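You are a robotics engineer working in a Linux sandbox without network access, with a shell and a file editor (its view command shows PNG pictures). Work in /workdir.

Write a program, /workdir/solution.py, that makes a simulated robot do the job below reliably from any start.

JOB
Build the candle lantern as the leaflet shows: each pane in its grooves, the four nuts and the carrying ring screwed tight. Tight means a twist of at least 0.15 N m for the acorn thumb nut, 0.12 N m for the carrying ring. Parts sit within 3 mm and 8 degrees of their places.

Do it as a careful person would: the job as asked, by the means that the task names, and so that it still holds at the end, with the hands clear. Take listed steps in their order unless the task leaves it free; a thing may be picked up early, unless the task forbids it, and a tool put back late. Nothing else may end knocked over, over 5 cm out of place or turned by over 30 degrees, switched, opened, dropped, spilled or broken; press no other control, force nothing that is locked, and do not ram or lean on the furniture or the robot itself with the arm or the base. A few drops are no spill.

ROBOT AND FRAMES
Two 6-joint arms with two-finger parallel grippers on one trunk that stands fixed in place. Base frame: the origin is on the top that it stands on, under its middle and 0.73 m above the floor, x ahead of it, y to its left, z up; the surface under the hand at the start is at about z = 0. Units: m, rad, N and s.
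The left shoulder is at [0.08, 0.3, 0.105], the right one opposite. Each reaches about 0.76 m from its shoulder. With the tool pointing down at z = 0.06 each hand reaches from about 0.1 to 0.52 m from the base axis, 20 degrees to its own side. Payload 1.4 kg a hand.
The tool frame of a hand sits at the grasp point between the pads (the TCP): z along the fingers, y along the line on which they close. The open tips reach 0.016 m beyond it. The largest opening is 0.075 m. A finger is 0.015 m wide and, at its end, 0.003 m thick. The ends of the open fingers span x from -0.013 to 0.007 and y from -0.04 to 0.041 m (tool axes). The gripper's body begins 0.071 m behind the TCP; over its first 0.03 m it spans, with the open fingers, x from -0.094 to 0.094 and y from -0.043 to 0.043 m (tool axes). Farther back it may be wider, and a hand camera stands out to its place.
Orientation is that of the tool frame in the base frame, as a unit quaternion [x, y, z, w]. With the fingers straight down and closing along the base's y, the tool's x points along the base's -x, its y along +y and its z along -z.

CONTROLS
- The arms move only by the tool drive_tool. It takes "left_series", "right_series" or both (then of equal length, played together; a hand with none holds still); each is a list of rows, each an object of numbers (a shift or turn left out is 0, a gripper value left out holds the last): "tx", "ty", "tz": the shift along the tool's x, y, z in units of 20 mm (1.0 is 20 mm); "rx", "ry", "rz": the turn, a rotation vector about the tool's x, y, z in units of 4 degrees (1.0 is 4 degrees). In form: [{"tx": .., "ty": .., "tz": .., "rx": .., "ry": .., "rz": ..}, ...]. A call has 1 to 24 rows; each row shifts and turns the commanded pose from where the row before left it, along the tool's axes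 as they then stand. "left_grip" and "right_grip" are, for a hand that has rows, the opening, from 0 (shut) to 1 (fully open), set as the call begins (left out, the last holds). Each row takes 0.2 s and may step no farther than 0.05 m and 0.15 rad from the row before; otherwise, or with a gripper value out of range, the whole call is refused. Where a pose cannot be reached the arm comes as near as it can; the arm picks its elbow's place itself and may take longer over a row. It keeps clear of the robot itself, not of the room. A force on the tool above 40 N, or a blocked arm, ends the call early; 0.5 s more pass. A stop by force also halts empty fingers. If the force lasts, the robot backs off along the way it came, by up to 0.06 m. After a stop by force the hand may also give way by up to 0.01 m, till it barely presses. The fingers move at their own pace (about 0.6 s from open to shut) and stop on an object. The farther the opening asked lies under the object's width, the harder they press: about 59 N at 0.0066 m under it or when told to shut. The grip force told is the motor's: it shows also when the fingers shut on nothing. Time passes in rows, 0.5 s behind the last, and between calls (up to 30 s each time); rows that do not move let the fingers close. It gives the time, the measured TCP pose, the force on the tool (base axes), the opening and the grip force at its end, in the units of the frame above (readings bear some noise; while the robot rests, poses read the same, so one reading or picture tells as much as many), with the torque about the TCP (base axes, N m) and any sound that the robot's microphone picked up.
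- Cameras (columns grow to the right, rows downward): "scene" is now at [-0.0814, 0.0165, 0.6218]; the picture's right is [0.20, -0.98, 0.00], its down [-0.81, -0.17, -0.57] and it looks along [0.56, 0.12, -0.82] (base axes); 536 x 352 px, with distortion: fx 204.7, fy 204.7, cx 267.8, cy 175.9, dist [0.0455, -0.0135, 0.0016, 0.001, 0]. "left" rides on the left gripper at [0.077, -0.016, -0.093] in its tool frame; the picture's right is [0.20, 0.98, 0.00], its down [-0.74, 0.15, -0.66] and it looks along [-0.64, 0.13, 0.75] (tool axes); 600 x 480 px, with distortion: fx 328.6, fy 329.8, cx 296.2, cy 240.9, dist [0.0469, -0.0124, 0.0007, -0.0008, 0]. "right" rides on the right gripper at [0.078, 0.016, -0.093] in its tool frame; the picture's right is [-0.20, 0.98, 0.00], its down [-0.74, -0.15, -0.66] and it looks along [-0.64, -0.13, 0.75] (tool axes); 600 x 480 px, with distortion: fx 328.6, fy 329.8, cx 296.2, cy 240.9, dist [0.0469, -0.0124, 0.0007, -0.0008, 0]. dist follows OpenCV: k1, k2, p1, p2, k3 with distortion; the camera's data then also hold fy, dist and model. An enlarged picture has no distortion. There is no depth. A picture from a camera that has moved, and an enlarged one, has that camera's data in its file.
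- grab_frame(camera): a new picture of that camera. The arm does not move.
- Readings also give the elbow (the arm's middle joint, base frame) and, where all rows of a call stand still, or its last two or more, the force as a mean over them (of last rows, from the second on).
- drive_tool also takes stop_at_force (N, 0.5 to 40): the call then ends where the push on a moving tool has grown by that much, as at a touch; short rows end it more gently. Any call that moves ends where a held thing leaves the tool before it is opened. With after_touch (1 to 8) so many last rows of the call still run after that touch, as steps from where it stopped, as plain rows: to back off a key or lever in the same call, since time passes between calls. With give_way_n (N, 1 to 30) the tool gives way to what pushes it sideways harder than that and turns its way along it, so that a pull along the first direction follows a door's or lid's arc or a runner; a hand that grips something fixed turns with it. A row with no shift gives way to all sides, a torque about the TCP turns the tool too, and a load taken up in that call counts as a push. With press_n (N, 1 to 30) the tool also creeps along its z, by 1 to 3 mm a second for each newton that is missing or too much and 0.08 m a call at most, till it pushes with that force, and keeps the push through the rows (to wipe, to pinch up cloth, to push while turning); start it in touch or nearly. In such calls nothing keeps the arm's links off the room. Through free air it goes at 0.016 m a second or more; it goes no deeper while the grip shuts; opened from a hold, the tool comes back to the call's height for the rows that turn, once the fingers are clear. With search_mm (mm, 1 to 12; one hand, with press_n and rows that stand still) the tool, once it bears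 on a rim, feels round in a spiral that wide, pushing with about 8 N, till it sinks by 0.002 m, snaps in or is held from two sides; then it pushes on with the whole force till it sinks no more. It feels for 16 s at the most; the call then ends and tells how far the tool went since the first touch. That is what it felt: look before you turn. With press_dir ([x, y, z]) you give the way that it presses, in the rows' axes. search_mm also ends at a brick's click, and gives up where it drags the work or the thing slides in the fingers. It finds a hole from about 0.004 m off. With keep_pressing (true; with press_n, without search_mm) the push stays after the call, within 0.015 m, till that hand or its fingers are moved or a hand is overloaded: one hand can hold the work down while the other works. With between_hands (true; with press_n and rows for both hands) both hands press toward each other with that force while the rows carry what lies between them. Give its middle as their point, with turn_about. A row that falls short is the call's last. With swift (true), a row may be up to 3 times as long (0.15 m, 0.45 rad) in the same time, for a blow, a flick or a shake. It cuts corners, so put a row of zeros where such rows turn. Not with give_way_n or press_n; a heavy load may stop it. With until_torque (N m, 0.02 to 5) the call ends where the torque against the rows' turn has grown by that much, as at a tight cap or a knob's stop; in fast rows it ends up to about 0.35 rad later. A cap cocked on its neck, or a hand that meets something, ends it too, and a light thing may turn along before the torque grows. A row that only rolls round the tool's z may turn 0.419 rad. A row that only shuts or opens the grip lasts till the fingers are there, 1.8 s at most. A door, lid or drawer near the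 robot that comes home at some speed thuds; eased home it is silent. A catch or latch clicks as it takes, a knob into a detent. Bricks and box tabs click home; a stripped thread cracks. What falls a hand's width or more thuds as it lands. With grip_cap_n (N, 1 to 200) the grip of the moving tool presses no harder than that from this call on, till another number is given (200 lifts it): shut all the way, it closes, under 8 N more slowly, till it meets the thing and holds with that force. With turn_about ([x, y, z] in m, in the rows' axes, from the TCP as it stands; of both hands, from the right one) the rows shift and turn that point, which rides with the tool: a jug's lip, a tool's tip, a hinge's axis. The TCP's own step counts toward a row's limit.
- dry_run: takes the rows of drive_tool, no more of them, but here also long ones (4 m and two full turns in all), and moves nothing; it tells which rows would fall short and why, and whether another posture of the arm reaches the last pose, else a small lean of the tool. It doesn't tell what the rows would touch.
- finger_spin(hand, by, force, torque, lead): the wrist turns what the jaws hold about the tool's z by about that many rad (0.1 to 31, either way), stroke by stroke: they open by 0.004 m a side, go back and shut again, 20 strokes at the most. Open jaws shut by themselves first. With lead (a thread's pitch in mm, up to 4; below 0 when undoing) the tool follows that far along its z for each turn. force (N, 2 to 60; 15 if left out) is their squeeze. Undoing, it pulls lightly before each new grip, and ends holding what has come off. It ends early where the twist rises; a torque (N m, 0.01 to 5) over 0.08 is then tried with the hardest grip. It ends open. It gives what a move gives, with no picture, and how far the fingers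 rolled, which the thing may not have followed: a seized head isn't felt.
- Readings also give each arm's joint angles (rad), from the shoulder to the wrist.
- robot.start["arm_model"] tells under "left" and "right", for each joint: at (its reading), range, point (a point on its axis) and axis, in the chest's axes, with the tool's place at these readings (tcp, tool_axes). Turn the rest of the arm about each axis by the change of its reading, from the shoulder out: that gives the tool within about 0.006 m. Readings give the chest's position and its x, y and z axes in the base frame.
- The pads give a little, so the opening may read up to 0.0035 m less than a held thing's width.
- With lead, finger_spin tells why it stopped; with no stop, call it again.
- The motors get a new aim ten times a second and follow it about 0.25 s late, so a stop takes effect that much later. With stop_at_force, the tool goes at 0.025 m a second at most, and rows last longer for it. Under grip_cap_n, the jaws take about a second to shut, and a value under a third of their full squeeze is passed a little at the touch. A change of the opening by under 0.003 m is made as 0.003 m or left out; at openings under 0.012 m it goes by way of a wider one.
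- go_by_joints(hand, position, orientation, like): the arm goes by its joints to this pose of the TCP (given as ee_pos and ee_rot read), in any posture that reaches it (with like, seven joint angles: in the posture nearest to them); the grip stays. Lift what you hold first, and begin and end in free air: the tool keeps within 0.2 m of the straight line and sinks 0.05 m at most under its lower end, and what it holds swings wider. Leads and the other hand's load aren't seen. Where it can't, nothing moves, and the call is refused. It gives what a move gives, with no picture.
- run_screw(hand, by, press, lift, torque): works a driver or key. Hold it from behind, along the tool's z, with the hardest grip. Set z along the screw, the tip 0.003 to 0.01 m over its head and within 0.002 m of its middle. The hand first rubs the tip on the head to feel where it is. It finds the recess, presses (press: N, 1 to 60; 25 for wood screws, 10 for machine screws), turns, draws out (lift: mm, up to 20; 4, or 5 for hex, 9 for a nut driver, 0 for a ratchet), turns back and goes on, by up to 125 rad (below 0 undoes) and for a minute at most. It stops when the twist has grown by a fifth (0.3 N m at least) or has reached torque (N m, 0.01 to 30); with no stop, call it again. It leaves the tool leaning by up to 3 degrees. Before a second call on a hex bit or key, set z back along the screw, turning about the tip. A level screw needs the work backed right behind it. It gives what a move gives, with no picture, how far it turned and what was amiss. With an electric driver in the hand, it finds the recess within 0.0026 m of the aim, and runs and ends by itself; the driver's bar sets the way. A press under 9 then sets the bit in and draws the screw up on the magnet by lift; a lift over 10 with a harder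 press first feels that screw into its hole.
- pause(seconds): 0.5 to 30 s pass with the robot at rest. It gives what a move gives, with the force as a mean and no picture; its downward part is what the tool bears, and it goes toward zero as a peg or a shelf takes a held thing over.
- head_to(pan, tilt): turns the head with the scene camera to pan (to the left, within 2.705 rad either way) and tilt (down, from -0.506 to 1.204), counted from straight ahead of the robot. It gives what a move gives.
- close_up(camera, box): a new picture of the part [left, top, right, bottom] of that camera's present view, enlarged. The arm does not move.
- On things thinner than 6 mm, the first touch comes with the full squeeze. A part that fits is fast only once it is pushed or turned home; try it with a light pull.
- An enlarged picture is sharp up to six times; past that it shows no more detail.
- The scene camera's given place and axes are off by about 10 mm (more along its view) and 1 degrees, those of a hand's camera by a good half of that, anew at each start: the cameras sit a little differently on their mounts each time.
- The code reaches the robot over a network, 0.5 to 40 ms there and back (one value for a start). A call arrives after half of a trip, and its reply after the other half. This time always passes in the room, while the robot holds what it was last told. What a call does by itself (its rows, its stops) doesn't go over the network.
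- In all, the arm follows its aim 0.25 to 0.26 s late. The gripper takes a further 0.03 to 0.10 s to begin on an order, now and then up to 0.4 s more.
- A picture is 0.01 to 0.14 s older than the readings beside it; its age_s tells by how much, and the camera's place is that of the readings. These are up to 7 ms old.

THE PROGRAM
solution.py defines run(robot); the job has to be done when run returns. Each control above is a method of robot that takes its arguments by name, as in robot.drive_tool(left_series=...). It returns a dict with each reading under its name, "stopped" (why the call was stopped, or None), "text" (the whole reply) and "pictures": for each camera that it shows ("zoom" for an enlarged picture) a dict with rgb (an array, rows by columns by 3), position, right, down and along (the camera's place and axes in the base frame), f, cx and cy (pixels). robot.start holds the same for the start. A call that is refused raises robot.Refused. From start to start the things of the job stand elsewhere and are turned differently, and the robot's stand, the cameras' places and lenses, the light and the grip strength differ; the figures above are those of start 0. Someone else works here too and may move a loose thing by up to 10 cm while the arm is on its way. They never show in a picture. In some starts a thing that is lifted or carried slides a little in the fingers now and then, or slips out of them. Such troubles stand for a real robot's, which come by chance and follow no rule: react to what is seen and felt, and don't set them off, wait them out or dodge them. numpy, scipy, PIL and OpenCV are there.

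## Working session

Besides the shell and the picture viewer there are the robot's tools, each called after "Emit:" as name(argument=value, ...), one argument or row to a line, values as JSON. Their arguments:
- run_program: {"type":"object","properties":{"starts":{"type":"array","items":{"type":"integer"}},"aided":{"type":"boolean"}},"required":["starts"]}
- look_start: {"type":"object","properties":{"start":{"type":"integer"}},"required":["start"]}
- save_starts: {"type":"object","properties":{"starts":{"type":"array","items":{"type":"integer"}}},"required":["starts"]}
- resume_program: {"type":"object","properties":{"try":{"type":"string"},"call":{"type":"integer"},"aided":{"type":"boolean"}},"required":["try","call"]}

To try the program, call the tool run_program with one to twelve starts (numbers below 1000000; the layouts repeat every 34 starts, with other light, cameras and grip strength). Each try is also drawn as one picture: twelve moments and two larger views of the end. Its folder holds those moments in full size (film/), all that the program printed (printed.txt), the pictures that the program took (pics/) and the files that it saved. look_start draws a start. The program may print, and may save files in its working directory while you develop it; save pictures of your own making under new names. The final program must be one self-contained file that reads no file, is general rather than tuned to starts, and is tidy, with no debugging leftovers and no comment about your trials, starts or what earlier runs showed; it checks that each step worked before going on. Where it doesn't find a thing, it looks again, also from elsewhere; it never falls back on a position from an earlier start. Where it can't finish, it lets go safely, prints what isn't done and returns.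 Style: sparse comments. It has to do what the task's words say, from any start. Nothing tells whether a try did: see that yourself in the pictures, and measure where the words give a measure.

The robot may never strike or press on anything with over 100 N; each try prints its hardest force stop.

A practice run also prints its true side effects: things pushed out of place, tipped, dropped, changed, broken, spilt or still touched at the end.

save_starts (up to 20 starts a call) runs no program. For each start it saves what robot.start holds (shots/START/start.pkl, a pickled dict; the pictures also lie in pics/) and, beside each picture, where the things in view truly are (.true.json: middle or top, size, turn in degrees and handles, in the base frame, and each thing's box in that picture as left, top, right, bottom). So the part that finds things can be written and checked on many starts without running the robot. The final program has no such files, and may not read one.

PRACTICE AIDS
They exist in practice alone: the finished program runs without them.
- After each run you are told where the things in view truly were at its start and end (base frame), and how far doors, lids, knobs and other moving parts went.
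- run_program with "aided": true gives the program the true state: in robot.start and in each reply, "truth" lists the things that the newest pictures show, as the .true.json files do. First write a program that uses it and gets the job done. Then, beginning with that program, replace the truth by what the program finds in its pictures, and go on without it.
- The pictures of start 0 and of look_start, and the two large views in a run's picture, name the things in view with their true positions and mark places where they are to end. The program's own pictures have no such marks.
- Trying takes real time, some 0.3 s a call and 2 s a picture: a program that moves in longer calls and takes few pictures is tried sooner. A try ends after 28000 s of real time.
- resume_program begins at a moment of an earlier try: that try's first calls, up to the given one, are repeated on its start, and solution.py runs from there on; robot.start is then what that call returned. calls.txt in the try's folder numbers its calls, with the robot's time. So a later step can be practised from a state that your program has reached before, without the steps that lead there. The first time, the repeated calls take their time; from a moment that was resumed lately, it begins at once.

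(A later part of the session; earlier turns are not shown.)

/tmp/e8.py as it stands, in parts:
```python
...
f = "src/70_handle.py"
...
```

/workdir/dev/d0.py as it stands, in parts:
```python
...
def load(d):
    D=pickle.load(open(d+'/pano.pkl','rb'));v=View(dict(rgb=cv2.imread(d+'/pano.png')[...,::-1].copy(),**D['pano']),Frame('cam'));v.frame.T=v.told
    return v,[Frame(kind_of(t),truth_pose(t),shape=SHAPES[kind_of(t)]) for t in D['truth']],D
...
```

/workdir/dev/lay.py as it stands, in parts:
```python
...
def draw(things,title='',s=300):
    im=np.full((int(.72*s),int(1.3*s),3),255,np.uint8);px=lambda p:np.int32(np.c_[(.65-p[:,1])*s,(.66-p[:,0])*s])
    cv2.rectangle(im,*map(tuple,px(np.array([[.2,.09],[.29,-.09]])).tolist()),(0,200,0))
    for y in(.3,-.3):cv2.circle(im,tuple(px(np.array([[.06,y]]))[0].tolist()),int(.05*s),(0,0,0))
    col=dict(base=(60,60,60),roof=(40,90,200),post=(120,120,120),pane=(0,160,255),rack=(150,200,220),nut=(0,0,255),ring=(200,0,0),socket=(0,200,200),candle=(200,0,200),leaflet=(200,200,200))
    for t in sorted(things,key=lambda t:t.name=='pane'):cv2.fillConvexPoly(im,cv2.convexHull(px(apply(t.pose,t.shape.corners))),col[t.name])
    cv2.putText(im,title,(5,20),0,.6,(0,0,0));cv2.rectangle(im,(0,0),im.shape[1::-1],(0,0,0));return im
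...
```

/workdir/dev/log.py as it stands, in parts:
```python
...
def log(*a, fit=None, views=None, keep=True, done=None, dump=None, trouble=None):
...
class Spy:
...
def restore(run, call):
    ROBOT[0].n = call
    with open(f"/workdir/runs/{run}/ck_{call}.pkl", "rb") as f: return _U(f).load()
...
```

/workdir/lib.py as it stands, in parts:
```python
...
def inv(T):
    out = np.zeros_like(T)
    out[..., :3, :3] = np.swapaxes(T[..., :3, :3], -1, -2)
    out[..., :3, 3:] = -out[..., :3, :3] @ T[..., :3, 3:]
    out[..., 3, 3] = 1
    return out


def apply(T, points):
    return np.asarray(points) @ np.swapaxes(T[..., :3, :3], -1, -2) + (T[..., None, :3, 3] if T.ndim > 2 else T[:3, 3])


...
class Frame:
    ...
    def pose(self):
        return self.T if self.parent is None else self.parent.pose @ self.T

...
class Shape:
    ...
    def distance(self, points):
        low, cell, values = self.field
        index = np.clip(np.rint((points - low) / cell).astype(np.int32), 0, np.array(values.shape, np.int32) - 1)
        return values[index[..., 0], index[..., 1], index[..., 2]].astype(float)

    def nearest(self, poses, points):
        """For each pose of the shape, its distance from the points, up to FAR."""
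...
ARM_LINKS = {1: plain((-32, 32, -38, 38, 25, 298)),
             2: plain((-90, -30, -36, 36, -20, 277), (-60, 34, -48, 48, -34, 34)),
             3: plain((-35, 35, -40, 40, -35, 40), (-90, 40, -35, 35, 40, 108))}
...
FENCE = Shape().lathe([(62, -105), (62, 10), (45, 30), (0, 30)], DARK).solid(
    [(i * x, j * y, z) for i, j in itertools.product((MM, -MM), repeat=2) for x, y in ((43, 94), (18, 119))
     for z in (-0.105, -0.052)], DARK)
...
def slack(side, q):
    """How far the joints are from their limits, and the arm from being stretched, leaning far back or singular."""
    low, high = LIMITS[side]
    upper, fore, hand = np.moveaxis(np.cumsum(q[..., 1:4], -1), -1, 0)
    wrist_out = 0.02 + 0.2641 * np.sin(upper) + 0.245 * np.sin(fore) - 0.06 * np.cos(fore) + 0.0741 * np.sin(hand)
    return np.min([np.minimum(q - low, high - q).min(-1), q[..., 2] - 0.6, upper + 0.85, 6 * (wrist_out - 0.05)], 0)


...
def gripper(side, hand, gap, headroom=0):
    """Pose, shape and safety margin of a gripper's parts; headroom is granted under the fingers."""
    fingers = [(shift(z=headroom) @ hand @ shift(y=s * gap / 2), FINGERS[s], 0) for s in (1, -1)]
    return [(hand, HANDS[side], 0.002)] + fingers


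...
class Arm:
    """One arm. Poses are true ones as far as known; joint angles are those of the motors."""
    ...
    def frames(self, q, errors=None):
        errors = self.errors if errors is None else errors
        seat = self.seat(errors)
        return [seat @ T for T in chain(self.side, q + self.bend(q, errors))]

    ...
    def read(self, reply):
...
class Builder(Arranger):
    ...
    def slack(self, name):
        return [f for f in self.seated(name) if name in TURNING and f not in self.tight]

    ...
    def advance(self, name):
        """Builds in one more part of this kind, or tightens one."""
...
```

```bash
cd /workdir; cat dev/log.py; cat dev/fake.py; cat tools/fake.sh; ls dev; ls runs/051_start31 | head -40; sed -n 148,162p runs/051_start31/calls.txt | cut -c1-300
```

```text
import pickle, time, sys
np.set_printoptions(precision=2, suppress=True, linewidth=220)
np.set_printoptions(legacy='1.25')
QUIET = ["settle", "guess", "sight", "mount", "parked", "pano"]; T0 = time.time(); NLOG = [0]; ROBOT = [None]; BAD = [2]
def say(*a, **k):
    with open("log.txt", "a") as f: print(*a, file=f)
def mmdeg(x): return np.r_[x[:3] * 1000, x[3:] / DEG]
def overlay(fit, view):
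    im = (255 * (view.rgb / 255) ** 0.7).astype(np.uint8)
    for t in fit.traces:
        if t.view is view:
            for p, a, f in zip(t.uv, t.agreement(), t.faint): cv2.circle(im, tuple(np.round(p * 4).astype(int)), 3, (0, 255, 255 * int(f)) if a else (255, 0, 255 * int(f)), -1, cv2.LINE_AA, 2)
    return im
def log(*a, fit=None, views=None, keep=True, done=None, dump=None, trouble=None):
    if dump:
        with open(f"V{NLOG[0] + 1:04d}.pkl", "wb") as f: _P(f).dump(dump)
    if trouble is not None and not isinstance(trouble, Trouble):
        import traceback; say(''.join(traceback.format_exception(trouble)))
    if done: checkpoint(done, a[1]); a += (" ".join(f"{n[:2]}{len(done.seated(n))}" for n in STEPS),)
    if a[0] == 'TROUBLE':
        print(*a, ROBOT[0].n); BAD[0] -= 1
        if BAD[0] < 0: say(*a); raise SystemError('too many')
    NLOG[0] += 1
    if a[0] not in QUIET or (fit is not None and keep): say(f"[{NLOG[0]} c{ROBOT[0].n if ROBOT[0] else 0} {time.time() - T0:.0f}s cpu{time.process_time():.0f}]", *[round(float(x), 3) if isinstance(x, (float, np.floating)) else x for x in a], flush=True)
    if fit is not None and keep:
        views = views or list(dict.fromkeys(t.view for t in fit.traces))
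        if views:
            ims = [overlay(fit, v) for v in views]; h = max(i.shape[0] for i in ims)
            cv2.imwrite(f"L{NLOG[0]:04d}_{a[0].replace(' ', '_')}.jpg", np.hstack([np.pad(i, ((0, h - i.shape[0]), (0, 0), (0, 0))) for i in ims])[..., ::-1])
class Spy:
    def __init__(s, robot): s.r = robot; s.n = 0; s.start = robot.start; s.Refused = robot.Refused; s.truth = robot.start.get("truth") or []; s.last = robot.start; ROBOT[0] = s
    def __getattr__(s, k):
        if k.startswith("__"): raise AttributeError(k)
        def call(**kw):
            if s.n > 1900: raise SystemError("too long")
            r = getattr(s.r, k)(**kw); s.n += 1; s.last = r
            if r.get("truth") and r.get("pictures"): s.truth = r["truth"]
            if r.get("stopped") or "reach" in r["text"] or "sound" in r["text"].lower(): say("   !!", s.n, k, r.get("stopped"), [l for l in r["text"].split("\n") if "reach" in l or "sound" in l.lower()], flush=True)
            return r
        return call
KINDS = dict(base="base", socket="socket", candle="wax", post="post", pane="pane", roof="roof", nut="nut", ring="ring")
def kind_of(t): return [k for k, w in KINDS.items() if w in t["name"].split()][0]
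def truth_pose(t):
    k = kind_of(t); x, y, z = t["centre"]; yaw = t.get("yaw", 0) * DEG
    if k == "post": return flat(x, y, yaw + PI / 2, z) @ turn(Y, PI / 2) @ shift(z=-POST_LENGTH / 2)
    return flat(x, y, yaw, 0.006 if k == "pane" else 0)
class _P(pickle.Pickler):
    def persistent_id(s, o):
        if isinstance(o, Spy): return ("robot",)
        if isinstance(o, type) and globals().get(o.__name__) is o and o.__module__ == Frame.__module__: return ("cls", o.__name__)
        if isinstance(o, Shape):
            for n, v in globals().items():
                if v is o: return ("g", n)
                if isinstance(v, dict) and n.isupper():
                    for k, w in v.items():
                        if w is o: return ("d", n, k)
class _U(pickle.Unpickler):
    def persistent_load(s, p): return ROBOT[0] if p[0] == "robot" else globals()[p[1]] if p[0] != "d" else globals()[p[1]][p[2]]
def checkpoint(b, name):
    with open(f"ck_{ROBOT[0].n}.pkl", "wb") as f: _P(f).dump(b)
def restore(run, call):
    ROBOT[0].n = call
    with open(f"/workdir/runs/{run}/ck_{call}.pkl", "rb") as f: return _U(f).load()
def guarded(f):
    def run(robot):
        import traceback
        try: f(Spy(robot))
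        except Exception: print(''.join(l for l in traceback.format_exc().splitlines(True) if l.strip() and l.strip()[0] not in '~^')[-350:])
    return run
View.__getstate__ = lambda s: {k: v for k, v in s.__dict__.items() if k != "tones"}
DUMP = [False]; _fit_init = Fit.__init__
def _dumping(s, views, groups, free, others=(), *a, **kw):
    if DUMP[0] and views[0].size[0] <= 600:
        with open(f"F{NLOG[0] + 1:04d}.pkl", "wb") as f: _P(f).dump((views, groups, free, list(others)))
    _fit_init(s, views, groups, free, others, *a, **kw)
Fit.__init__ = _dumping
def load_fit(path):
    with open(path, "rb") as f: return _U(f).load()
"""Kinematic dry run of the whole program with perfect sight."""
from lay import *
import lib,time,sys,os,traceback
VERB=os.environ.get('V');OUT=[]
def log(*a,**k):
    if a[0]=='TROUBLE' and sum('!!' in o for o in OUT)>2:raise SystemError(a[1])
    if VERB and a[0] not in('settle','miss','peck','stroke','slot','at grip'):print(*[round(float(x),2) if isinstance(x,(float,np.floating)) else x for x in a])
    if a[0]=='plan':OUT.append('%s%s%.1f'%(a[1][:2],a[3][0].upper(),a[2]))
    if a[0]=='passes':OUT[-1]+='>%.1f'%a[1]
    if a[0]=='relocate':OUT.append('(mv %s %.1f)'%(a[1],a[2]))
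    if a[0]=='drag':OUT.append('(drag %d,%d)'%(1000*norm(a[1]-B[0].base.T[:2,3]),wrap(a[2]*DEG-yaw_of(B[0].base.T))/DEG))
    if a[0]=='gripped' and a[4]:OUT.append('/%d'%round(a[4]))
    if a[0]=='rake':OUT.append('(rake %d %s)'%(a[1],a[2].round(2)))
    if a[0]=='site':OUT.append('site%.2f'%a[1])
    if a[0]=='strokes':OUT.append('s%d'%a[3])
    if a[0]=='TROUBLE':OUT.append('!!'+str(a[1]))
lib.log=log;lib.mmdeg=lambda x:np.r_[x[:3]*1000,x[3:]/DEG];B=[None]
class Robot:
    Refused=KeyError
    def __init__(s,n):s.start=pickle.load(open(f'/workdir/shots/{n}/start.pkl','rb'));s.t=0;s.turned={}
def send(arm,path,gap=None,**o):
    b=B[0];b.robot.t+=.5+.2*len(path);arm.aim=np.array(path[-1]);arm.update(arm.aim)
    if slack(arm.side,np.array(path)).min()<-.02:OUT.append('!!slack%.2f'%slack(arm.side,np.array(path)).min())
    if len(path)>1 and norm(path[0]-path[-1])>1e-6:
        P=cloud_of(b.other(arm).bodies+[b.mast]);c=arm.clearance(np.array(path),P).min()
        near=apply(arm.hand.pose,[0,0,.005]);P=cloud_of([f for f in b.things if f is not arm.load]);fr=arm.frames(np.array(path))
        c2=min(HANDS[arm.side].nearest(fr[-1],P).min(),*[sh.nearest(fr[k],P).min() for k,sh in ARM_LINKS.items()])
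        st=[f.name for f in traceback.extract_stack()]
        if (c<-.001 or c2<.002) and 'drag' not in st:OUT.append('<%s %s>'%('.'.join(st[-5:-2]),limits(b,arm,np.array(path),arm.gap,[],0,True)))
    if gap is not None:
        if gap==0:
            p=apply(arm.hand.pose,[0,0,.005]);f=min(b.things,key=lambda f:norm(cloud_of([f])-p).min()-.02*(f.name in('ring','nut','socket','candle')))
            gap=.0055 if f.name=='base' else float(np.min(HOLDS[f.name].width)) if f.name in HOLDS else 0
        arm.squeeze=10*(gap<=arm.gap);arm.gap=gap
        for finger,side in zip(arm.fingers,(1,-1)):finger.T=shift(y=side*gap/2)
Arm.send=send
_sw=Strokes.swing
def swing(s,angle,pace,press=0,**o):
    if o and s.turned>2*PI*1.8:s.turned=2*PI*6;return 'torque'
    return _sw(s,angle,pace,press,**o)
Strokes.swing=swing
def inspect(b,arm,doubt,limit):
    if not b.watching and limit<.0005:b.watching=b.watch(b.other(arm),arm.load.pose[:3,3],np.cross([0,0,1],unit(arm.hand.pose[:3,1])))
    return True
def grooves(b,post):
    m=apply(post.pose,post.shape.core);b.watch(b.left if m[Y]>0 else b.right,m,post.pose[:3,Z],.7);post.T=post.T@FOUR_WAYS[b.rng.integers(4)];post.shape=SHAPES['grooved post']
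Builder.locate=lambda *a:None;Builder.inspect=inspect;Builder.sits=lambda *a:True;Builder.find_grooves=grooves
Builder.survey=lambda b:[b.park(a) for a in b.arms]
def limits(b,arm,q,gap,ignore,headroom=.008,other=False):
    frames=arm.frames(q);R={}
    for name,points in [(f.name,cloud_of([f])) for f in b.things+[b.mast]+b.other(arm).bodies*other if f not in ignore and f is not arm.load]+[('fence',apply(a.pedestal.pose,FENCE.cloud)) for a in b.arms]:
        for k,shape in ARM_LINKS.items():
            if name!='fence':R['L%d-'%k+name]=min(R.get('L%d-'%k+name,1),((shape.nearest(frames[k],points)-.008)*FAR/(FAR-.008)).min())
        for n,(T,shape,m) in zip('hff',gripper(arm.side,frames[-1],gap,headroom)):R[n+'-'+name]=min(R.get(n+'-'+name,1),(shape.nearest(T,points)-m).min())
    for n,(T,shape,m) in zip('hff',gripper(arm.side,frames[-1],gap,headroom)):
        c=apply(T,shape.corners);R[n+'-table']=c[...,2].min()-m;R[n+'-self']=ARM_LINKS[1].distance(apply(inv(frames[1]),c)).min()
    return ' '.join('%s%+d'%(k,round(v*1000)) for k,v in R.items() if v<.007)
def why(b,part,poses,top=HOVER,turns=STILL):
    W=tool_ways(part.name,poses,top,turns);W=W[HOLDS[part.name].allows(W,top==HOVER)]
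    for arm in b.arms:
        q=arm.joints(W);c=comfort(arm.side,q);e=b.ease(arm,W,HOLDS[part.name].gap,[part]);ks=np.flatnonzero(c>.2);ks=ks[np.argsort(-e[ks])]
        print('   ',arm.name,len(ks),*['| e%.2f c%.2f t%d h%d %s'%(e[k],c[k],np.arccos(-W[k,0,2,2])/DEG,np.arctan2(W[k,0,1,2],W[k,0,0,2])/DEG,limits(b,arm,q[k],HOLDS[part.name].gap,[part])) for k in ks[np.unique(np.int32(np.array([0,.1,.5])*len(ks)))[:len(ks)]]])
_f=Builder.fetch
def fetch(b,part,seats,top,turns=STILL):
    try:return _f(b,part,seats,top,turns)
    except Trouble as t:
        if os.environ.get('W') and 'cannot be' in str(t):
            print(t,'part',part.pose[:2,3].round(2),round(yaw_of(part.pose)/DEG),'base',b.base.T[:2,3].round(2),round(yaw_of(b.base.T)/DEG),'seat',(b.base.pose@seats[0])[:2,3].round(2))
            why(b,part,part.pose@HOLDS[part.name].symmetry);why(b,part,b.base.pose@seats,top,turns);raise SystemError
        raise
Builder.fetch=fetch
_r=Bench.route
def route(b,arm,goal,gap):
    p=_r(b,arm,goal,gap)
    if p is None and os.environ.get('W'):print('NO ROUTE',OUT[-1],arm.name,arm.q.round(2),goal.round(2),limits(b,arm,arm.q[None],gap,[],0,True),'/',limits(b,arm,goal[None],gap,[],0,True),arm.frames(goal)[-1][:3,2:].T.round(2).ravel())
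    return p
Bench.route=route
def world(n,spin=0):
    W=pickle.load(open('/workdir/dev/worlds.pkl','rb'))[int(n)];b=B[0]=Builder(Robot(n))
    for a in b.arms:a.update(b.parking(a));a.aim=a.q;a.wall=W['wall']
    b.things=[Frame(k,T,shape=SHAPES[k]) for k,T in W['things']]+[Frame('leaflet',T,shape=Shape().solid(c,PAPER,outline=False)) for T,c in W['leaflet']]
    b.base=b.loose('base')[0];b.base.T=b.base.T@turn(Z,spin*DEG)
    for p in b.loose('pane'):p.attach(b.loose('rack')[0])
    for k,c in COUNTS.items():
        if len(b.loose(k))<c:
            f=Frame(k,shape=SHAPES[k]);f.T=shift(*b.rng.choice(b.free_spots(f)));b.things.append(f)
    OUT.clear()
    return b
Builder.regain=lambda *a:None;Builder.examine=lambda *a:None
if __name__=='__main__':
  for n in sys.argv[1:]:
    b=world(n,float(os.environ.get('SPIN',0)));t0=time.process_time()
    if os.environ.get('TOUR'):OUT.append('tour %d %d'%tuple(len(b.tour(a,[b.base]+b.loose('roof'),9)) for a in b.arms))
    import signal;signal.signal(signal.SIGALRM,lambda *a:1/0);signal.alarm(int(os.environ.get('T',100)))
    try:b.build()
    except SystemError:pass
    except Exception:OUT.append(traceback.format_exc()[-int(os.environ.get('TB',160)):])
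    print(n,' '.join(OUT),'sim %ds cpu %ds'%(b.robot.t,time.process_time()-t0),flush=True)
#!/bin/bash
# fake.sh starts... : kinematic dry runs on two CPUs
cd /workdir; a=();b=();i=0; for s in "$@"; do if ((i%2)); then a+=($s); else b+=($s); fi; i=$((i+1)); done
(timeout 570 python3 dev/fake.py ${a[@]} > /tmp/f1.txt 2>&1 & timeout 570 python3 dev/fake.py ${b[@]} > /tmp/f2.txt 2>&1; wait); cat /tmp/f1.txt /tmp/f2.txt | cut -c1-${CUT:-700}
b1.py
b2.py
b3.py
c1.py
c2.py
c3.py
c4.py
c5.py
c6.py
d0.py
d1.py
d2.py
d3.py
e1.py
e2.py
e3.py
f1.py
f2.py
fake.py
g1.py
g2.py
g3.py
g4.py
g5.py
g6.py
g7.py
g8.py
h1.py
h2.py
h3.py
inject.py
k1.py
k10.py
k11.py
k12.py
k13.py
k14.py
k2.py
k3.py
k4.py
k5.py
k6.py
k7.py
k8.py
k9.py
keep_040.py
lay.py
lay2.py
log.py
p1.py
p2.py
p3.py
p4.py
p5.py
p6.py
p7.py
p8.py
p9.py
r1.py
r2.py
r3.py
r4.py
r5.py
r6.py
r7.py
s1.py
s2.py
s3.py
s4.py
s5.py
t1.py
t2.py
util.py
v1.py
v2.py
v3.py
w0.py
w1.py
w2.py
worlds.pkl
x1.py
x2.py
x3.py
y1.py
y10.py
y11.py
y12.py
y2.py
y3.py
y4.py
y5.py
y6.py
y7.py
y8.py
y9.py
z1.py
F0105.pkl
F0107.pkl
F0121.pkl
F0123.pkl
F0133.pkl
F0135.pkl
F0178.pkl
F0180.pkl
F0189.pkl
F0192.pkl
F0196.pkl
F0203.pkl
L0105_locate.jpg
L0107_locate.jpg
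L0121_locate.jpg
L0123_locate.jpg
L0133_locate.jpg
L0135_locate.jpg
L0178_locate.jpg
L0180_locate.jpg
L0189_inspect.jpg
L0192_inspect.jpg
L0196_inspect.jpg
L0203_sits.jpg
calls.txt
ck_119.pkl
ck_149.pkl
ck_68.pkl
film
film.png
log.txt
pics
printed.txt
solution.py
148 263.3 s grab_frame
149 265.6 s drive_tool
150 270.8 s drive_tool
151 275.8 s drive_tool
152 281.2 s drive_tool
153 282.9 s drive_tool
154 282.9 s grab_frame
155 283.0 s close_up
156 283.0 s close_up
157 283.1 s close_up
158 283.1 s close_up
159 283.1 s close_up
160 283.2 s close_up
161 296.9 s drive_tool
162 302.3 s drive_tool
```

```bash
cd /workdir; cat dev/lay.py | head -30; cat dev/k14.py | head -30; grep -n "PEDESTAL\|FENCE\|MAST\|ARM_LINKS\|^HANDS\|^FINGERS" -A1 src/20_shapes.py | head -50; sed -n 1,25p src/60_bench.py; grep -h "robot's body" runs/*/log.txt | wc -l; grep -l "robot's body" runs/*/log.txt
```

```text
from d0 import *
import json
def layout(n):
    th={}
    for cam in('scene','left','right'):
        for t in json.load(open(f'/workdir/shots/{n}/pics/000_{cam}.true.json'))['things']:
            th[(t['name'],tuple(t['centre']))]=t
    out=[]
    for t in th.values():
        if 'rack' in t['name']: out.append(Frame('rack',flat(*t['centre'][:2],t['yaw']*DEG),shape=SHAPES['rack']))
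        elif any(w in t['name'].split() for w in KINDS.values()): out.append(Frame(kind_of(t),truth_pose(t),shape=SHAPES[kind_of(t)]))
    return out
def draw(things,title='',s=300):
    im=np.full((int(.72*s),int(1.3*s),3),255,np.uint8);px=lambda p:np.int32(np.c_[(.65-p[:,1])*s,(.66-p[:,0])*s])
    cv2.rectangle(im,*map(tuple,px(np.array([[.2,.09],[.29,-.09]])).tolist()),(0,200,0))
    for y in(.3,-.3):cv2.circle(im,tuple(px(np.array([[.06,y]]))[0].tolist()),int(.05*s),(0,0,0))
    col=dict(base=(60,60,60),roof=(40,90,200),post=(120,120,120),pane=(0,160,255),rack=(150,200,220),nut=(0,0,255),ring=(200,0,0),socket=(0,200,200),candle=(200,0,200),leaflet=(200,200,200))
    for t in sorted(things,key=lambda t:t.name=='pane'):cv2.fillConvexPoly(im,cv2.convexHull(px(apply(t.pose,t.shape.corners))),col[t.name])
    cv2.putText(im,title,(5,20),0,.6,(0,0,0));cv2.rectangle(im,(0,0),im.shape[1::-1],(0,0,0));return im
if __name__=='__main__':
    ims=[draw(layout(n),str(n)) for n in range(20)]
    cv2.imwrite('/tmp/a.png',np.vstack([np.hstack(ims[k:k+4]) for k in range(0,20,4)]))
from k7 import *
b,p=w28();hold=HOLDS['pane']
c=b.beginnings(p)[1];k=c.ease.argmax();arm=c.arm
b.seize(c,k,p);p.T=inv(hold.grips[k])
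for n in (2,3):
  heights=np.linspace(0,.14,29);way=above(arm.commanded,heights)
  for _ in range(n):way=eased(arm,way,arm.commanded[2,3],ramp(heights,.026,HOVER))
  q=arm.joints(way)
  for h,qq,w in list(zip(heights,q,way))[4::3]:
    T=w@inv(hold.grips[k]);P=apply(T,p.shape.corners);print(round(h,3),qq.round(2),slack(-1,qq).round(2),w[:3,3].round(3),'low',P[P[:,2].argmin()].round(3),P[:,0].max().round(3),limits(b,arm,qq[None],.003,[p]),p.shape.nearest(T[None],cloud_of(b.loose('rack')+[arm.pedestal])).round(3))
227:FINGERS = {side: finger_shape(side) for side in (1, -1)}
228:HANDS = {side: hand_shape(side) for side in (1, -1)}
229:ARM_LINKS = {1: plain((-32, 32, -38, 38, 25, 298)),
230-             2: plain((-90, -30, -36, 36, -20, 277), (-60, 34, -48, 48, -34, 34)),
--
232:PEDESTAL = plain((-45, 50, -48, 48, -105, 35), (-38, 38, -112, 112, -105, -100))
233-# The mast and the pedestal with the margins that the controller keeps from them.
234:MAST = strut(Shape(), (-0.012, 0, 0.01), (-0.13, 0, 0.62), 0.048)
235:FENCE = Shape().lathe([(62, -105), (62, 10), (45, 30), (0, 30)], DARK).solid(
236-    [(i * x, j * y, z) for i, j in itertools.product((MM, -MM), repeat=2) for x, y in ((43, 94), (18, 119))
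# ------------------------------------------------------------ moving about

PARKED = np.array([2.2, 0.3, 1.2, 0.9, 0, 0])
WAITING = np.array([0.2, -0.1, 1.3, 1.3, 0, 0])
FOLDED = np.array([0, -0.4, 1.3, 1.35, 0, 0])
NUDGES = np.array([(0.02, 0, 0.02), (-0.01, 0.017, 0.02), (-0.01, -0.017, 0.02)])
LEVERS = np.array([0.5, 0.5, 0.45, 0.28, 0.2, 0.12])
VARIETY = np.array([1.5, 1.3, 1, 1, 1.2, 0.7])


def above(T, height):
    return shift(z=height) @ T


def cloud_of(frames):
    return np.vstack([apply(f.pose, f.shape.cloud) for f in frames])


def sampled(corners, step=0.012):
    """Joint angles along a path with these corners."""
    length = np.r_[0, np.cumsum(norm(np.diff(corners, axis=0) * LEVERS) + 1e-9)]
    at = np.union1d(np.arange(0, length[-1], step), length)
    return np.column_stack([np.interp(at, length, column) for column in np.transpose(corners)])


35
runs/033_start1/log.txt
runs/043_start51/log.txt
runs/044_start21/log.txt
runs/044_start24/log.txt
runs/051_start20/log.txt
runs/051_start31/log.txt
```

```bash
cd /workdir; cat > dev/m1.py <<'E'
from lay import *
import lib
src=open('/workdir/dev/log.py').read()
exec(src,lib.__dict__)
lib.say=lambda *a,**k:print(*a)
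class R: pass
r=R(); r.start=pickle.load(open('/workdir/shots/31/start.pkl','rb')); r.Refused=KeyError
lib.Spy(r)
lib.checkpoint=lambda *a:None
b=lib.restore('051_start31',149)
print([(f.name,f.pose[:2,3].round(3)) for f in b.things])
class Stop(Exception):pass
def send(arm,path,gap=None,**o):
    path=np.array(path)
    for k,q in enumerate(path):
        fr=arm.frames(q);T=fr[-1]
        ped=apply(arm.pedestal.pose,FENCE.cloud)
        own=[sh.nearest(Tt,ped)[0]-m for Tt,sh,m in gripper(arm.side,T[None],gap or arm.gap)]
        self1=[ARM_LINKS[1].distance(apply(inv(fr[1]),apply(Tt,sh.corners))).min() for Tt,sh,m in gripper(arm.side,T,gap or arm.gap)]
        print(k+1,q.round(2),T[:3,3].round(3),T[:3,2].round(2),T[:3,0].round(2),np.round(own,3)*1000,np.round(self1,3)*1000,slack(arm.side,q).round(2))
    raise Stop
Arm.send=send
try:b.advance('candle')
except Stop:pass
E
python3 dev/m1.py
```

```text
[('leaflet', array([0.56, 0.32])), ('base', array([ 0.25, -0.08])), ('rack', array([ 0.47, -0.2 ])), ('pane', array([ 0.41, -0.2 ])), ('pane', array([ 0.45, -0.2 ])), ('pane', array([ 0.49, -0.2 ])), ('pane', array([ 0.53, -0.2 ])), ('roof', array([0.46, 0.08])), ('post', array([0.26, 0.32])), ('post', array([0.25, 0.23])), ('post', array([0.22, 0.46])), ('post', array([0.27, 0.37])), ('socket', array([ 0.25, -0.08])), ('candle', array([0.14, 0.3 ])), ('ring', array([0.22, 0.12])), ('nut', array([0.35, 0.07])), ('nut', array([ 0.37, -0.3 ])), ('nut', array([0.29, 0.16])), ('nut', array([0.31, 0.11]))]
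[1 c149 0s cpu1] plan candle 0.0 left [0.28, 0.0, 0.86, 1.23]
[2 c149 0s cpu1] relocate candle 1.062 [0.2  0.22]
1 [ 2.17  0.28  1.23  0.9   0.01 -0.  ] [-0.2   0.7   0.23] [-0.34  0.6  -0.73] [ 0.44 -0.58 -0.68] [23. 25. 25.] [25. 25. 25.] 0.41
2 [ 2.11  0.25  1.26  0.91  0.02 -0.02] [-0.17  0.7   0.23] [-0.29  0.61 -0.74] [ 0.42 -0.61 -0.67] [23. 25. 25.] [25. 25. 25.] 0.48
3 [ 2.02  0.22  1.3   0.93  0.02 -0.03] [-0.12  0.71  0.22] [-0.22  0.62 -0.75] [ 0.39 -0.65 -0.65] [23. 25. 25.] [25. 25. 25.] 0.56
4 [ 1.93  0.18  1.34  0.95  0.03 -0.05] [-0.08  0.71  0.22] [-0.15  0.62 -0.77] [ 0.35 -0.69 -0.63] [23. 25. 25.] [25. 25. 25.] 0.58
5 [ 1.84  0.15  1.39  0.98  0.04 -0.07] [-0.04  0.71  0.22] [-0.08  0.61 -0.79] [ 0.31 -0.73 -0.6 ] [23. 25. 25.] [25. 25. 25.] 0.56
6 [ 1.75  0.11  1.43  1.    0.05 -0.08] [0.   0.7  0.22] [-0.01  0.6  -0.8 ] [ 0.26 -0.77 -0.58] [23. 25. 25.] [25. 25. 25.] 0.54
7 [ 1.65  0.07  1.48  1.02  0.05 -0.1 ] [0.05 0.69 0.21] [ 0.05  0.57 -0.82] [ 0.2  -0.81 -0.55] [23. 25. 25.] [25. 25. 25.] 0.52
8 [ 1.55  0.03  1.52  1.04  0.06 -0.12] [0.09 0.67 0.21] [ 0.12  0.54 -0.83] [ 0.14 -0.84 -0.53] [23. 25. 25.] [25. 25. 25.] 0.49
9 [ 1.45 -0.01  1.57  1.07  0.07 -0.14] [0.12 0.64 0.21] [ 0.18  0.5  -0.85] [ 0.07 -0.87 -0.5 ] [23. 25. 25.] [25. 25. 25.] 0.47
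10 [ 1.35 -0.05  1.62  1.09  0.08 -0.16] [0.16 0.62 0.2 ] [ 0.23  0.45 -0.86] [-0.01 -0.89 -0.47] [23. 25. 25.] [25. 25. 25.] 0.45
11 [ 1.24 -0.1   1.67  1.12  0.09 -0.18] [0.19 0.58 0.2 ] [ 0.28  0.39 -0.88] [-0.09 -0.9  -0.43] [23. 25. 25.] [25. 25. 25.] 0.42
12 [ 1.12 -0.14  1.73  1.14  0.1  -0.2 ] [0.21 0.55 0.19] [ 0.31  0.33 -0.89] [-0.18 -0.9  -0.4 ] [23. 25. 25.] [25. 25. 25.] 0.39
13 [ 1.   -0.19  1.78  1.17  0.11 -0.23] [0.23 0.51 0.19] [ 0.34  0.26 -0.9 ] [-0.27 -0.89 -0.36] [23. 25. 25.] [25. 25. 25.] 0.37
14 [ 0.88 -0.24  1.84  1.2   0.12 -0.25] [0.24 0.47 0.18] [ 0.36  0.18 -0.92] [-0.37 -0.87 -0.32] [23. 25. 25.] [25. 25. 25.] 0.34
15 [ 0.75 -0.29  1.91  1.23  0.13 -0.28] [0.25 0.43 0.17] [ 0.36  0.1  -0.93] [-0.47 -0.84 -0.27] [23. 25. 25.] [25. 25. 25.] 0.31
16 [ 0.63 -0.34  1.98  1.26  0.13 -0.29] [0.24 0.39 0.16] [ 0.32  0.03 -0.95] [-0.57 -0.79 -0.22] [23. 25. 25.] [25. 25. 25.] 0.27
17 [ 0.53 -0.39  2.06  1.31  0.1  -0.28] [0.22 0.36 0.15] [ 0.25 -0.01 -0.97] [-0.66 -0.74 -0.16] [23. 25. 25.] [25. 25. 25.] 0.23
18 [ 0.44 -0.43  2.14  1.35  0.07 -0.28] [0.2  0.33 0.13] [ 0.17 -0.04 -0.99] [-0.74 -0.67 -0.1 ] [23. 25. 25.] [25. 25. 25.] 0.19
19 [ 0.34 -0.48  2.22  1.39  0.05 -0.27] [0.18 0.32 0.12] [ 0.08 -0.06 -1.  ] [-0.8  -0.59 -0.03] [23. 20. 25.] [14. 25. 25.] 0.15
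20 [ 0.27 -0.51  2.28  1.42  0.03 -0.27] [0.15 0.3  0.11] [ 0.02 -0.06 -1.  ] [-0.85 -0.53  0.01] [23. 11. 25.] [12. 25. 25.] 0.11
21 [ 0.23 -0.53  2.31  1.44  0.02 -0.26] [0.14 0.3  0.1 ] [-0.01 -0.05 -1.  ] [-0.87 -0.5   0.04] [23.  5. 20.] [ 9. 25. 25.] 0.1
```

```bash
cd /workdir; sed -i 's/fr=arm.frames(q);T=fr\[-1\]/fr=chain(arm.side,q);T=fr[-1]/' dev/m1.py; python3 dev/m1.py | tail -5; sed -n 225,240p src/20_shapes.py; for r in 051_start20 044_start21 044_start24 043_start51; do echo $r; grep -B3 -A3 "robot's body" runs/$r/log.txt | cut -c1-230 | head -16; done
```

```text
17 [ 0.53 -0.39  2.06  1.31  0.1  -0.28] [0.22 0.36 0.14] [ 0.19 -0.   -0.98] [-0.68 -0.72 -0.13] [23. 25. 25.] [25. 25. 25.] 0.23
18 [ 0.44 -0.43  2.14  1.35  0.07 -0.28] [0.2  0.34 0.13] [ 0.11 -0.03 -0.99] [-0.76 -0.65 -0.06] [23. 25. 25.] [25. 25. 25.] 0.19
19 [ 0.34 -0.48  2.22  1.39  0.05 -0.27] [0.17 0.32 0.12] [ 0.02 -0.04 -1.  ] [-0.82 -0.57  0.  ] [23. 19. 25.] [ 9. 25. 25.] 0.15
20 [ 0.27 -0.51  2.28  1.42  0.03 -0.27] [0.15 0.31 0.11] [-0.04 -0.04 -1.  ] [-0.86 -0.51  0.06] [23. 11. 19.] [ 2. 25. 25.] 0.11
21 [ 0.23 -0.53  2.31  1.44  0.02 -0.26] [0.14 0.3  0.1 ] [-0.07 -0.04 -1.  ] [-0.88 -0.48  0.08] [23.  3. 15.] [ 2. 25. 25.] 0.1


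FINGERS = {side: finger_shape(side) for side in (1, -1)}
HANDS = {side: hand_shape(side) for side in (1, -1)}
ARM_LINKS = {1: plain((-32, 32, -38, 38, 25, 298)),
             2: plain((-90, -30, -36, 36, -20, 277), (-60, 34, -48, 48, -34, 34)),
             3: plain((-35, 35, -40, 40, -35, 40), (-90, 40, -35, 35, 40, 108))}
PEDESTAL = plain((-45, 50, -48, 48, -105, 35), (-38, 38, -112, 112, -105, -100))
# The mast and the pedestal with the margins that the controller keeps from them.
MAST = strut(Shape(), (-0.012, 0, 0.01), (-0.13, 0, 0.62), 0.048)
FENCE = Shape().lathe([(62, -105), (62, 10), (45, 30), (0, 30)], DARK).solid(
    [(i * x, j * y, z) for i, j in itertools.product((MM, -MM), repeat=2) for x, y in ((43, 94), (18, 119))
     for z in (-0.105, -0.052)], DARK)
SHAPES = {
    "base": base_shape(),
    "socket": Shape(0.002).lathe([(0, 0), (13, 0), (13, 17), (27, 17), (27, 20), (21, 20), (21, 36), (0, 36)], BRASS),
051_start20
[134 c93 357s cpu50] plan socket 0.756 left [1.21, 1.15, 0.72, 0.59]
[135 c98 377s cpu51] locate socket 0.914 [ 0.45  0.27  0.   -0.   -0.01 -0.  ] [ 0.73 -0.18  0.87 -0.04  0.3   0.02]
[137 c100 379s cpu51] locate socket 0.924 [ 0.09 -0.14 -0.   -0.01  0.01 -0.  ] [ 0.01  0.09 -0.12 -0.1  -0.17  0.05]
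   !! 101 drive_tool None ["left hand out of reach, approached as far as the arm can: row 4 (row 4: the arm would meet the robot's body; short by 0.004 m and 0.0 rad)"]
[139 c101 381s cpu51] near grip [-1.8   0.52 -4.8  -0.14 -0.02  0.27]
   !! 102 drive_tool None ["left hand out of reach, approached as far as the arm can: row 1 (row 1: the arm would meet the robot's body; short by 0.003 m and 0.0 rad)"]
   !! 103 drive_tool None ["left hand out of reach, approached as far as the arm can: row 1 (row 1: the arm would meet the robot's body; short by 0.005 m and 0.0 rad)"]
   !! 104 drive_tool None ["left hand out of reach, approached as far as the arm can: row 1 (row 1: the arm would meet the robot's body; short by 0.005 m and 0.0 rad)"]
[142 c104 383s cpu51] at grip [-1.75  0.52 -4.71 -0.14 -0.02  0.27]
[143 c106 385s cpu51] TROUBLE the socket was missed by the fingers
[144 c115 401s cpu51] base False 0.927 [ 0.02 -0.03  0.   -0.02 -0.01  0.  ]
044_start21
[924 c1203 5193s cpu164] plan ring 0.352 right [0.3, 0.38, 1.25, 1.52]
[925 c1205 5203s cpu164] locate ring 0.88 [ 1.06  0.82 -0.    0.01 -0.    0.24] [ 0.11 -0.56 -0.86  0.32  0.07 -0.3 ]
[928 c1208 5206s cpu164] locate ring 0.866 [-0.09 -0.48  0.    0.   -0.   -0.02] [ 0.32  0.31  0.4   0.02  0.02 -0.02]
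   !! 1210 drive_tool None ["right hand out of reach, approached as far as the arm can: row 3 (row 3: the arm would meet the robot's body; short by 0.004 m and 0.0 rad)"]
[930 c1210 5208s cpu164] near grip [-6.49  0.18 -5.34 -0.31  0.08 -0.11]
[931 c1210 5208s cpu164] at grip [-6.49  0.18 -5.34 -0.31  0.08 -0.11]
[932 c1212 5210s cpu165] TROUBLE the ring was missed by the fingers
--
[960 c1232 5261s cpu175] plan ring 0.319 right [0.3, 0.38, 1.25, 1.52]
[961 c1234 5271s cpu176] locate ring 0.89 [ 0.54  0.5  -0.    0.01 -0.    0.84] [-0.1  -0.35 -0.59  0.27  0.05 -0.2 ]
[963 c1236 5274s cpu176] locate ring 0.858 [-0.06 -0.21  0.    0.   -0.   -0.2 ] [ 0.14  0.13  0.19  0.03  0.03 -0.03]
   !! 1237 drive_tool None ["right hand out of reach, approached as far as the arm can: row 3 (row 3: the arm would meet the robot's body; short by 0.005 m and 0.0 rad)"]
[965 c1237 5275s cpu176] near grip [-6.86 -0.59 -6.28  0.07  0.06 -0.29]
[966 c1237 5275s cpu176] at grip [-6.86 -0.59 -6.28  0.07  0.06 -0.29]
[967 c1239 5279s cpu176] TROUBLE the ring was missed by the fingers
--
044_start24
[91 c67 297s cpu38] plan socket 0.535 right [0.45, 0.5, 0.1, 0.73]
[92 c70 321s cpu39] locate socket 0.78 [-0.47  0.55  0.   -0.   -0.01  0.01] [-0.1  -0.35  0.43 -0.14  0.22  0.09]
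[94 c72 325s cpu39] locate socket 0.821 [ 0.49  0.64 -0.    0.01  0.01  0.  ] [ 0.19 -0.41 -0.31  0.14 -0.12 -0.08]
   !! 74 drive_tool None ["right hand out of reach, approached as far as the arm can: row 3 (row 3: the arm would meet the robot's body; short by 0.006 m and 0.0 rad)"]
[96 c74 327s cpu39] near grip [ -4.41  -0.33 -10.06   0.03   0.05  -0.08]
[97 c74 327s cpu39] at grip [ -4.41  -0.33 -10.06   0.03   0.05  -0.08]
[98 c76 331s cpu39] TROUBLE the socket was missed by the fingers
--
[136 c88 390s cpu49] plan socket 0.349 right [0.45, 0.36, 0.1, 0.73]
[137 c93 415s cpu50] locate socket 0.916 [ 0.08  0.9   0.   -0.   -0.01  0.  ] [ 0.36 -0.47  0.86 -0.16  0.27  0.02]
[139 c95 420s cpu50] locate socket 0.894 [ 0.33  0.04 -0.    0.01 -0.    0.  ] [-0.04 -0.03 -0.74  0.13  0.03 -0.05]
   !! 96 drive_tool None ["right hand out of reach, approached as far as the arm can: row 3 (row 3: the arm would meet the robot's body; short by 0.008 m and 0.0 rad)"]
[141 c96 421s cpu50] near grip [ -4.5   -0.05 -11.12   0.2    0.05  -0.05]
[142 c96 421s cpu50] at grip [ -4.5   -0.05 -11.12   0.2    0.05  -0.05]
[143 c98 424s cpu50] TROUBLE the socket was missed by the fingers
--
043_start51
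[287 c147 503s cpu97] plan socket 0.349 left [0.37, 0.58, 0.7, 0.58]
[288 c152 525s cpu98] locate socket 0.884 [ 0.34 -0.71  0.   -0.   -0.01 -0.05] [ 0.54  0.45  0.52 -0.05  0.5   0.02]
[290 c154 528s cpu98] locate socket 0.883 [-0.18  0.06  0.    0.   -0.    0.03] [ 0.29 -0.03  0.73  0.01  0.   -0.01]
   !! 155 drive_tool None ["left hand out of reach, approached as far as the arm can: row 2 (row 2: the arm would meet the robot's body; short by 0.004 m and 0.0 rad)"]
[292 c155 529s cpu98] near grip [ -9.55   0.22 -15.11   0.2    0.07  -0.13]
[293 c155 529s cpu98] at grip [ -9.55   0.22 -15.11   0.2    0.07  -0.13]
[294 c157 532s cpu98] TROUBLE the socket was missed by the fingers
--
[327 c169 582s cpu112] plan socket 0.369 left [0.42, 0.62, 0.6, 0.65]
[328 c175 602s cpu113] locate socket 0.866 [ 0.16 -0.67  0.   -0.   -0.01 -0.18] [ 0.42  0.43  0.43 -0.04  0.34  0.01]
[330 c177 605s cpu113] locate socket 0.907 [ 0.05 -0.09 -0.   -0.01  0.   -0.03] [ 0.02  0.06 -0.03 -0.09 -0.    0.06]
   !! 178 drive_tool None ["left hand out of reach, approached as far as the arm can: row 2 (row 2: the arm would meet the robot's body; short by 0.005 m and 0.0 rad)"]
[332 c178 605s cpu113] near grip [-10.18  -0.81 -16.83  -0.04   0.07   0.16]
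[333 c178 605s cpu113] at grip [-10.18  -0.81 -16.83  -0.04   0.07   0.16]
[334 c180 608s cpu113] TROUBLE the socket was missed by the fingers
--
```

```bash
cd /workdir; ls runs/051_start27/ck* runs/051_start61/ck*; cat > dev/m2.py <<'E'
from lay import *
import lib,time
src=open('/workdir/dev/log.py').read()
exec(src,lib.__dict__)
lib.say=lambda *a,**k:print(*a)
class R: pass
r=R(); r.start=pickle.load(open('/workdir/shots/27/start.pkl','rb')); r.Refused=KeyError
lib.Spy(r)
lib.checkpoint=lambda *a:None
if __name__=='__main__':
  ims=[]
  for run,c in(('051_start27',69),('051_start27',151),('051_start61',70),('051_start61',107)):
    b=lib.restore(run,c)
    ims.append(draw(b.things,run+' %d'%c,500))
  cv2.imwrite('/tmp/a.png',np.vstack([np.hstack(ims[:2]),np.hstack(ims[2:])]))
E
python3 dev/m2.py
```

```text
runs/051_start27/ck_151.pkl
runs/051_start27/ck_201.pkl
runs/051_start27/ck_232.pkl
runs/051_start27/ck_278.pkl
runs/051_start27/ck_317.pkl
runs/051_start27/ck_393.pkl
runs/051_start27/ck_69.pkl
runs/051_start61/ck_107.pkl
runs/051_start61/ck_173.pkl
runs/051_start61/ck_202.pkl
runs/051_start61/ck_260.pkl
runs/051_start61/ck_317.pkl
runs/051_start61/ck_381.pkl
runs/051_start61/ck_70.pkl
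```

View /tmp/a.png

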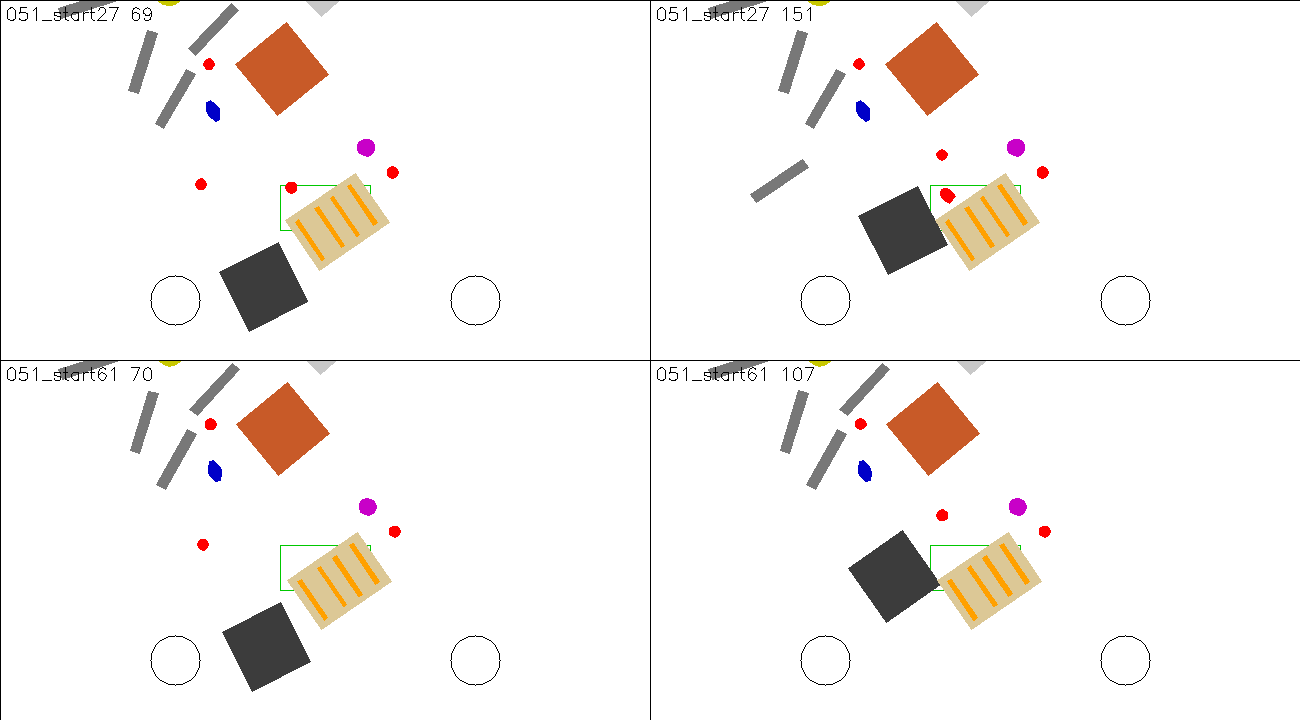

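```bash
cd /workdir; cut -c1-220 runs/051_start20/log.txt | grep -v 'rack seen' | grep -A25 'TROUBLE the socket' | head -40; ls runs/051_start20/ck*
```

```text
[96 c80 277s cpu37] TROUBLE the socket slipped out of the fingers
[97 c90 296s cpu38] base False 0.926 [ 0.01 -0.05  0.   -0.02 -0.01  0.  ]
[128 c90 339s cpu49] survey {'roof': 1, 'pane': 4, 'post': 4, 'socket': 1, 'candle': 1, 'ring': 1, 'nut': 4}
[129 c93 357s cpu49] examine socket
[133 c93 357s cpu50] examined socket [ 0.12 -0.16  0.03] 0.003
[134 c93 357s cpu50] plan socket 0.756 left [1.21, 1.15, 0.72, 0.59]
[135 c98 377s cpu51] locate socket 0.914 [ 0.45  0.27  0.   -0.   -0.01 -0.  ] [ 0.73 -0.18  0.87 -0.04  0.3   0.02]
[137 c100 379s cpu51] locate socket 0.924 [ 0.09 -0.14 -0.   -0.01  0.01 -0.  ] [ 0.01  0.09 -0.12 -0.1  -0.17  0.05]
   !! 101 drive_tool None ["left hand out of reach, approached as far as the arm can: row 4 (row 4: the arm would meet the robot's body; short by 0.004 m and 0.0 rad)"]
[139 c101 381s cpu51] near grip [-1.8   0.52 -4.8  -0.14 -0.02  0.27]
   !! 102 drive_tool None ["left hand out of reach, approached as far as the arm can: row 1 (row 1: the arm would meet the robot's body; short by 0.003 m and 0.0 rad)"]
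   !! 103 drive_tool None ["left hand out of reach, approached as far as the arm can: row 1 (row 1: the arm would meet the robot's body; short by 0.005 m and 0.0 rad)"]
   !! 104 drive_tool None ["left hand out of reach, approached as far as the arm can: row 1 (row 1: the arm would meet the robot's body; short by 0.005 m and 0.0 rad)"]
[142 c104 383s cpu51] at grip [-1.75  0.52 -4.71 -0.14 -0.02  0.27]
[143 c106 385s cpu51] TROUBLE the socket was missed by the fingers
[144 c115 401s cpu51] base False 0.927 [ 0.02 -0.03  0.   -0.02 -0.01  0.  ]
[175 c115 414s cpu61] survey {'roof': 1, 'pane': 4, 'post': 4, 'socket': 1, 'candle': 1, 'ring': 1, 'nut': 4}
[176 c118 431s cpu61] examine socket
[180 c118 432s cpu62] examined socket [ 0.12 -0.16  0.03] 0.004
[181 c118 433s cpu62] plan socket 0.756 left [1.21, 1.15, 0.72, 0.59]
[182 c123 453s cpu62] locate socket 0.915 [ 0.22  0.2   0.    0.   -0.01 -0.01] [ 0.68 -0.24  1.13  0.05  0.31  0.  ]
[185 c126 456s cpu63] locate socket 0.94 [ 0.64 -0.28  0.   -0.01  0.   -0.  ] [ 0.44  0.18 -0.04 -0.11 -0.02  0.05]
[187 c128 458s cpu63] near grip [-0.69  0.77 -0.14  0.4  -0.12  0.1 ]
[189 c128 458s cpu63] at grip [-0.69  0.77 -0.14  0.4  -0.12  0.1 ]
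[190 c129 460s cpu63] gripped socket 42.2 25.8 0.0 [-2.7  8.4 -0.7]
[193 c135 478s cpu63] inspect socket [0.93, 0.79, 0.96, 0.92] 0.265 [-0.09  0.01  0.19  0.33  0.07 -0.16] [ 1.12 -0.56  0.33  0.05  0.09  0.06] [-0.04 -0.05  0.01  0.01  0.04 -0.05]
[194 c135 478s cpu63] miss [-1.69 -0.1  -1.61 -0.32  0.21  0.15] [-1.8  3.9 -5. ]
[196 c138 484s cpu63] inspect socket [0.92, 0.92, 0.96, 0.85] 0.259 [ 0.05 -0.05  0.05  0.04  0.24 -0.  ] [-0.63  0.69  0.23 -0.14 -0.03 -0.29] [-0.16 -0.18  0.01  0.01  0.01  0.09]
[197 c138 484s cpu63] miss [ 1.35  1.47 -0.76  0.01  0.19  0.44] [ 0.   0.1 -0.9]
[199 c141 488s cpu63] inspect socket [0.91, 0.92, 0.94, 0.87] 0.247 [-0.04  0.02  0.05 -0.01 -0.17 -0.  ] [-0.03  0.29  0.24  0.04  0.03  0.12] [-0.05  0.08  0.01 -0.01 -0.01  0.02]
[200 c141 488s cpu63] miss [ 0.72  0.88 -0.2   0.17 -0.01  0.33] [ 1.5 -0.9  0.5]
[201 c141 488s cpu63] peck -1.067 0.0
[202 c142 490s cpu63] miss [ 0.94  0.47  0.27  0.07 -0.08  0.27] [ 0.9 -0.1  0.1]
[203 c143 491s cpu63] miss [ 1.03  0.16  0.36  0.08 -0.08  0.27] [ 1.1 -0.4 -0.4]
[204 c144 493s cpu63] miss [0.44 0.21 1.97 0.13 0.09 0.32] [-0.1  0.3  5.3]
[205 c145 495s cpu63] miss [ 0.5  -0.05  0.37  0.17 -0.02  0.33] [0.4 1.8 0.9]
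[206 c149 500s cpu63] sits socket 0.856 [ 0.33 -0.36 -0.59 -0.08  0.12  0.01]
[207 c150 502s cpu63] done advance so1 ca0 po0 pa0 ro0 nu0 ri0
[208 c150 503s cpu64] plan candle 1.053 right [0.89, 1.37, 1.23, 1.06]
[209 c155 520s cpu64] locate candle 0.8 [-0.02  0.33  0.    0.   -0.    0.01] [ 1.   -0.19  1.45  0.19  0.07 -0.14]
runs/051_start20/ck_150.pkl
runs/051_start20/ck_184.pkl
runs/051_start20/ck_240.pkl
runs/051_start20/ck_323.pkl
runs/051_start20/ck_376.pkl
runs/051_start20/ck_452.pkl
runs/051_start20/ck_500.pkl
runs/051_start20/ck_549.pkl
runs/051_start20/ck_614.pkl
runs/051_start20/ck_683.pkl
runs/051_start20/ck_69.pkl
runs/051_start20/ck_723.pkl
```

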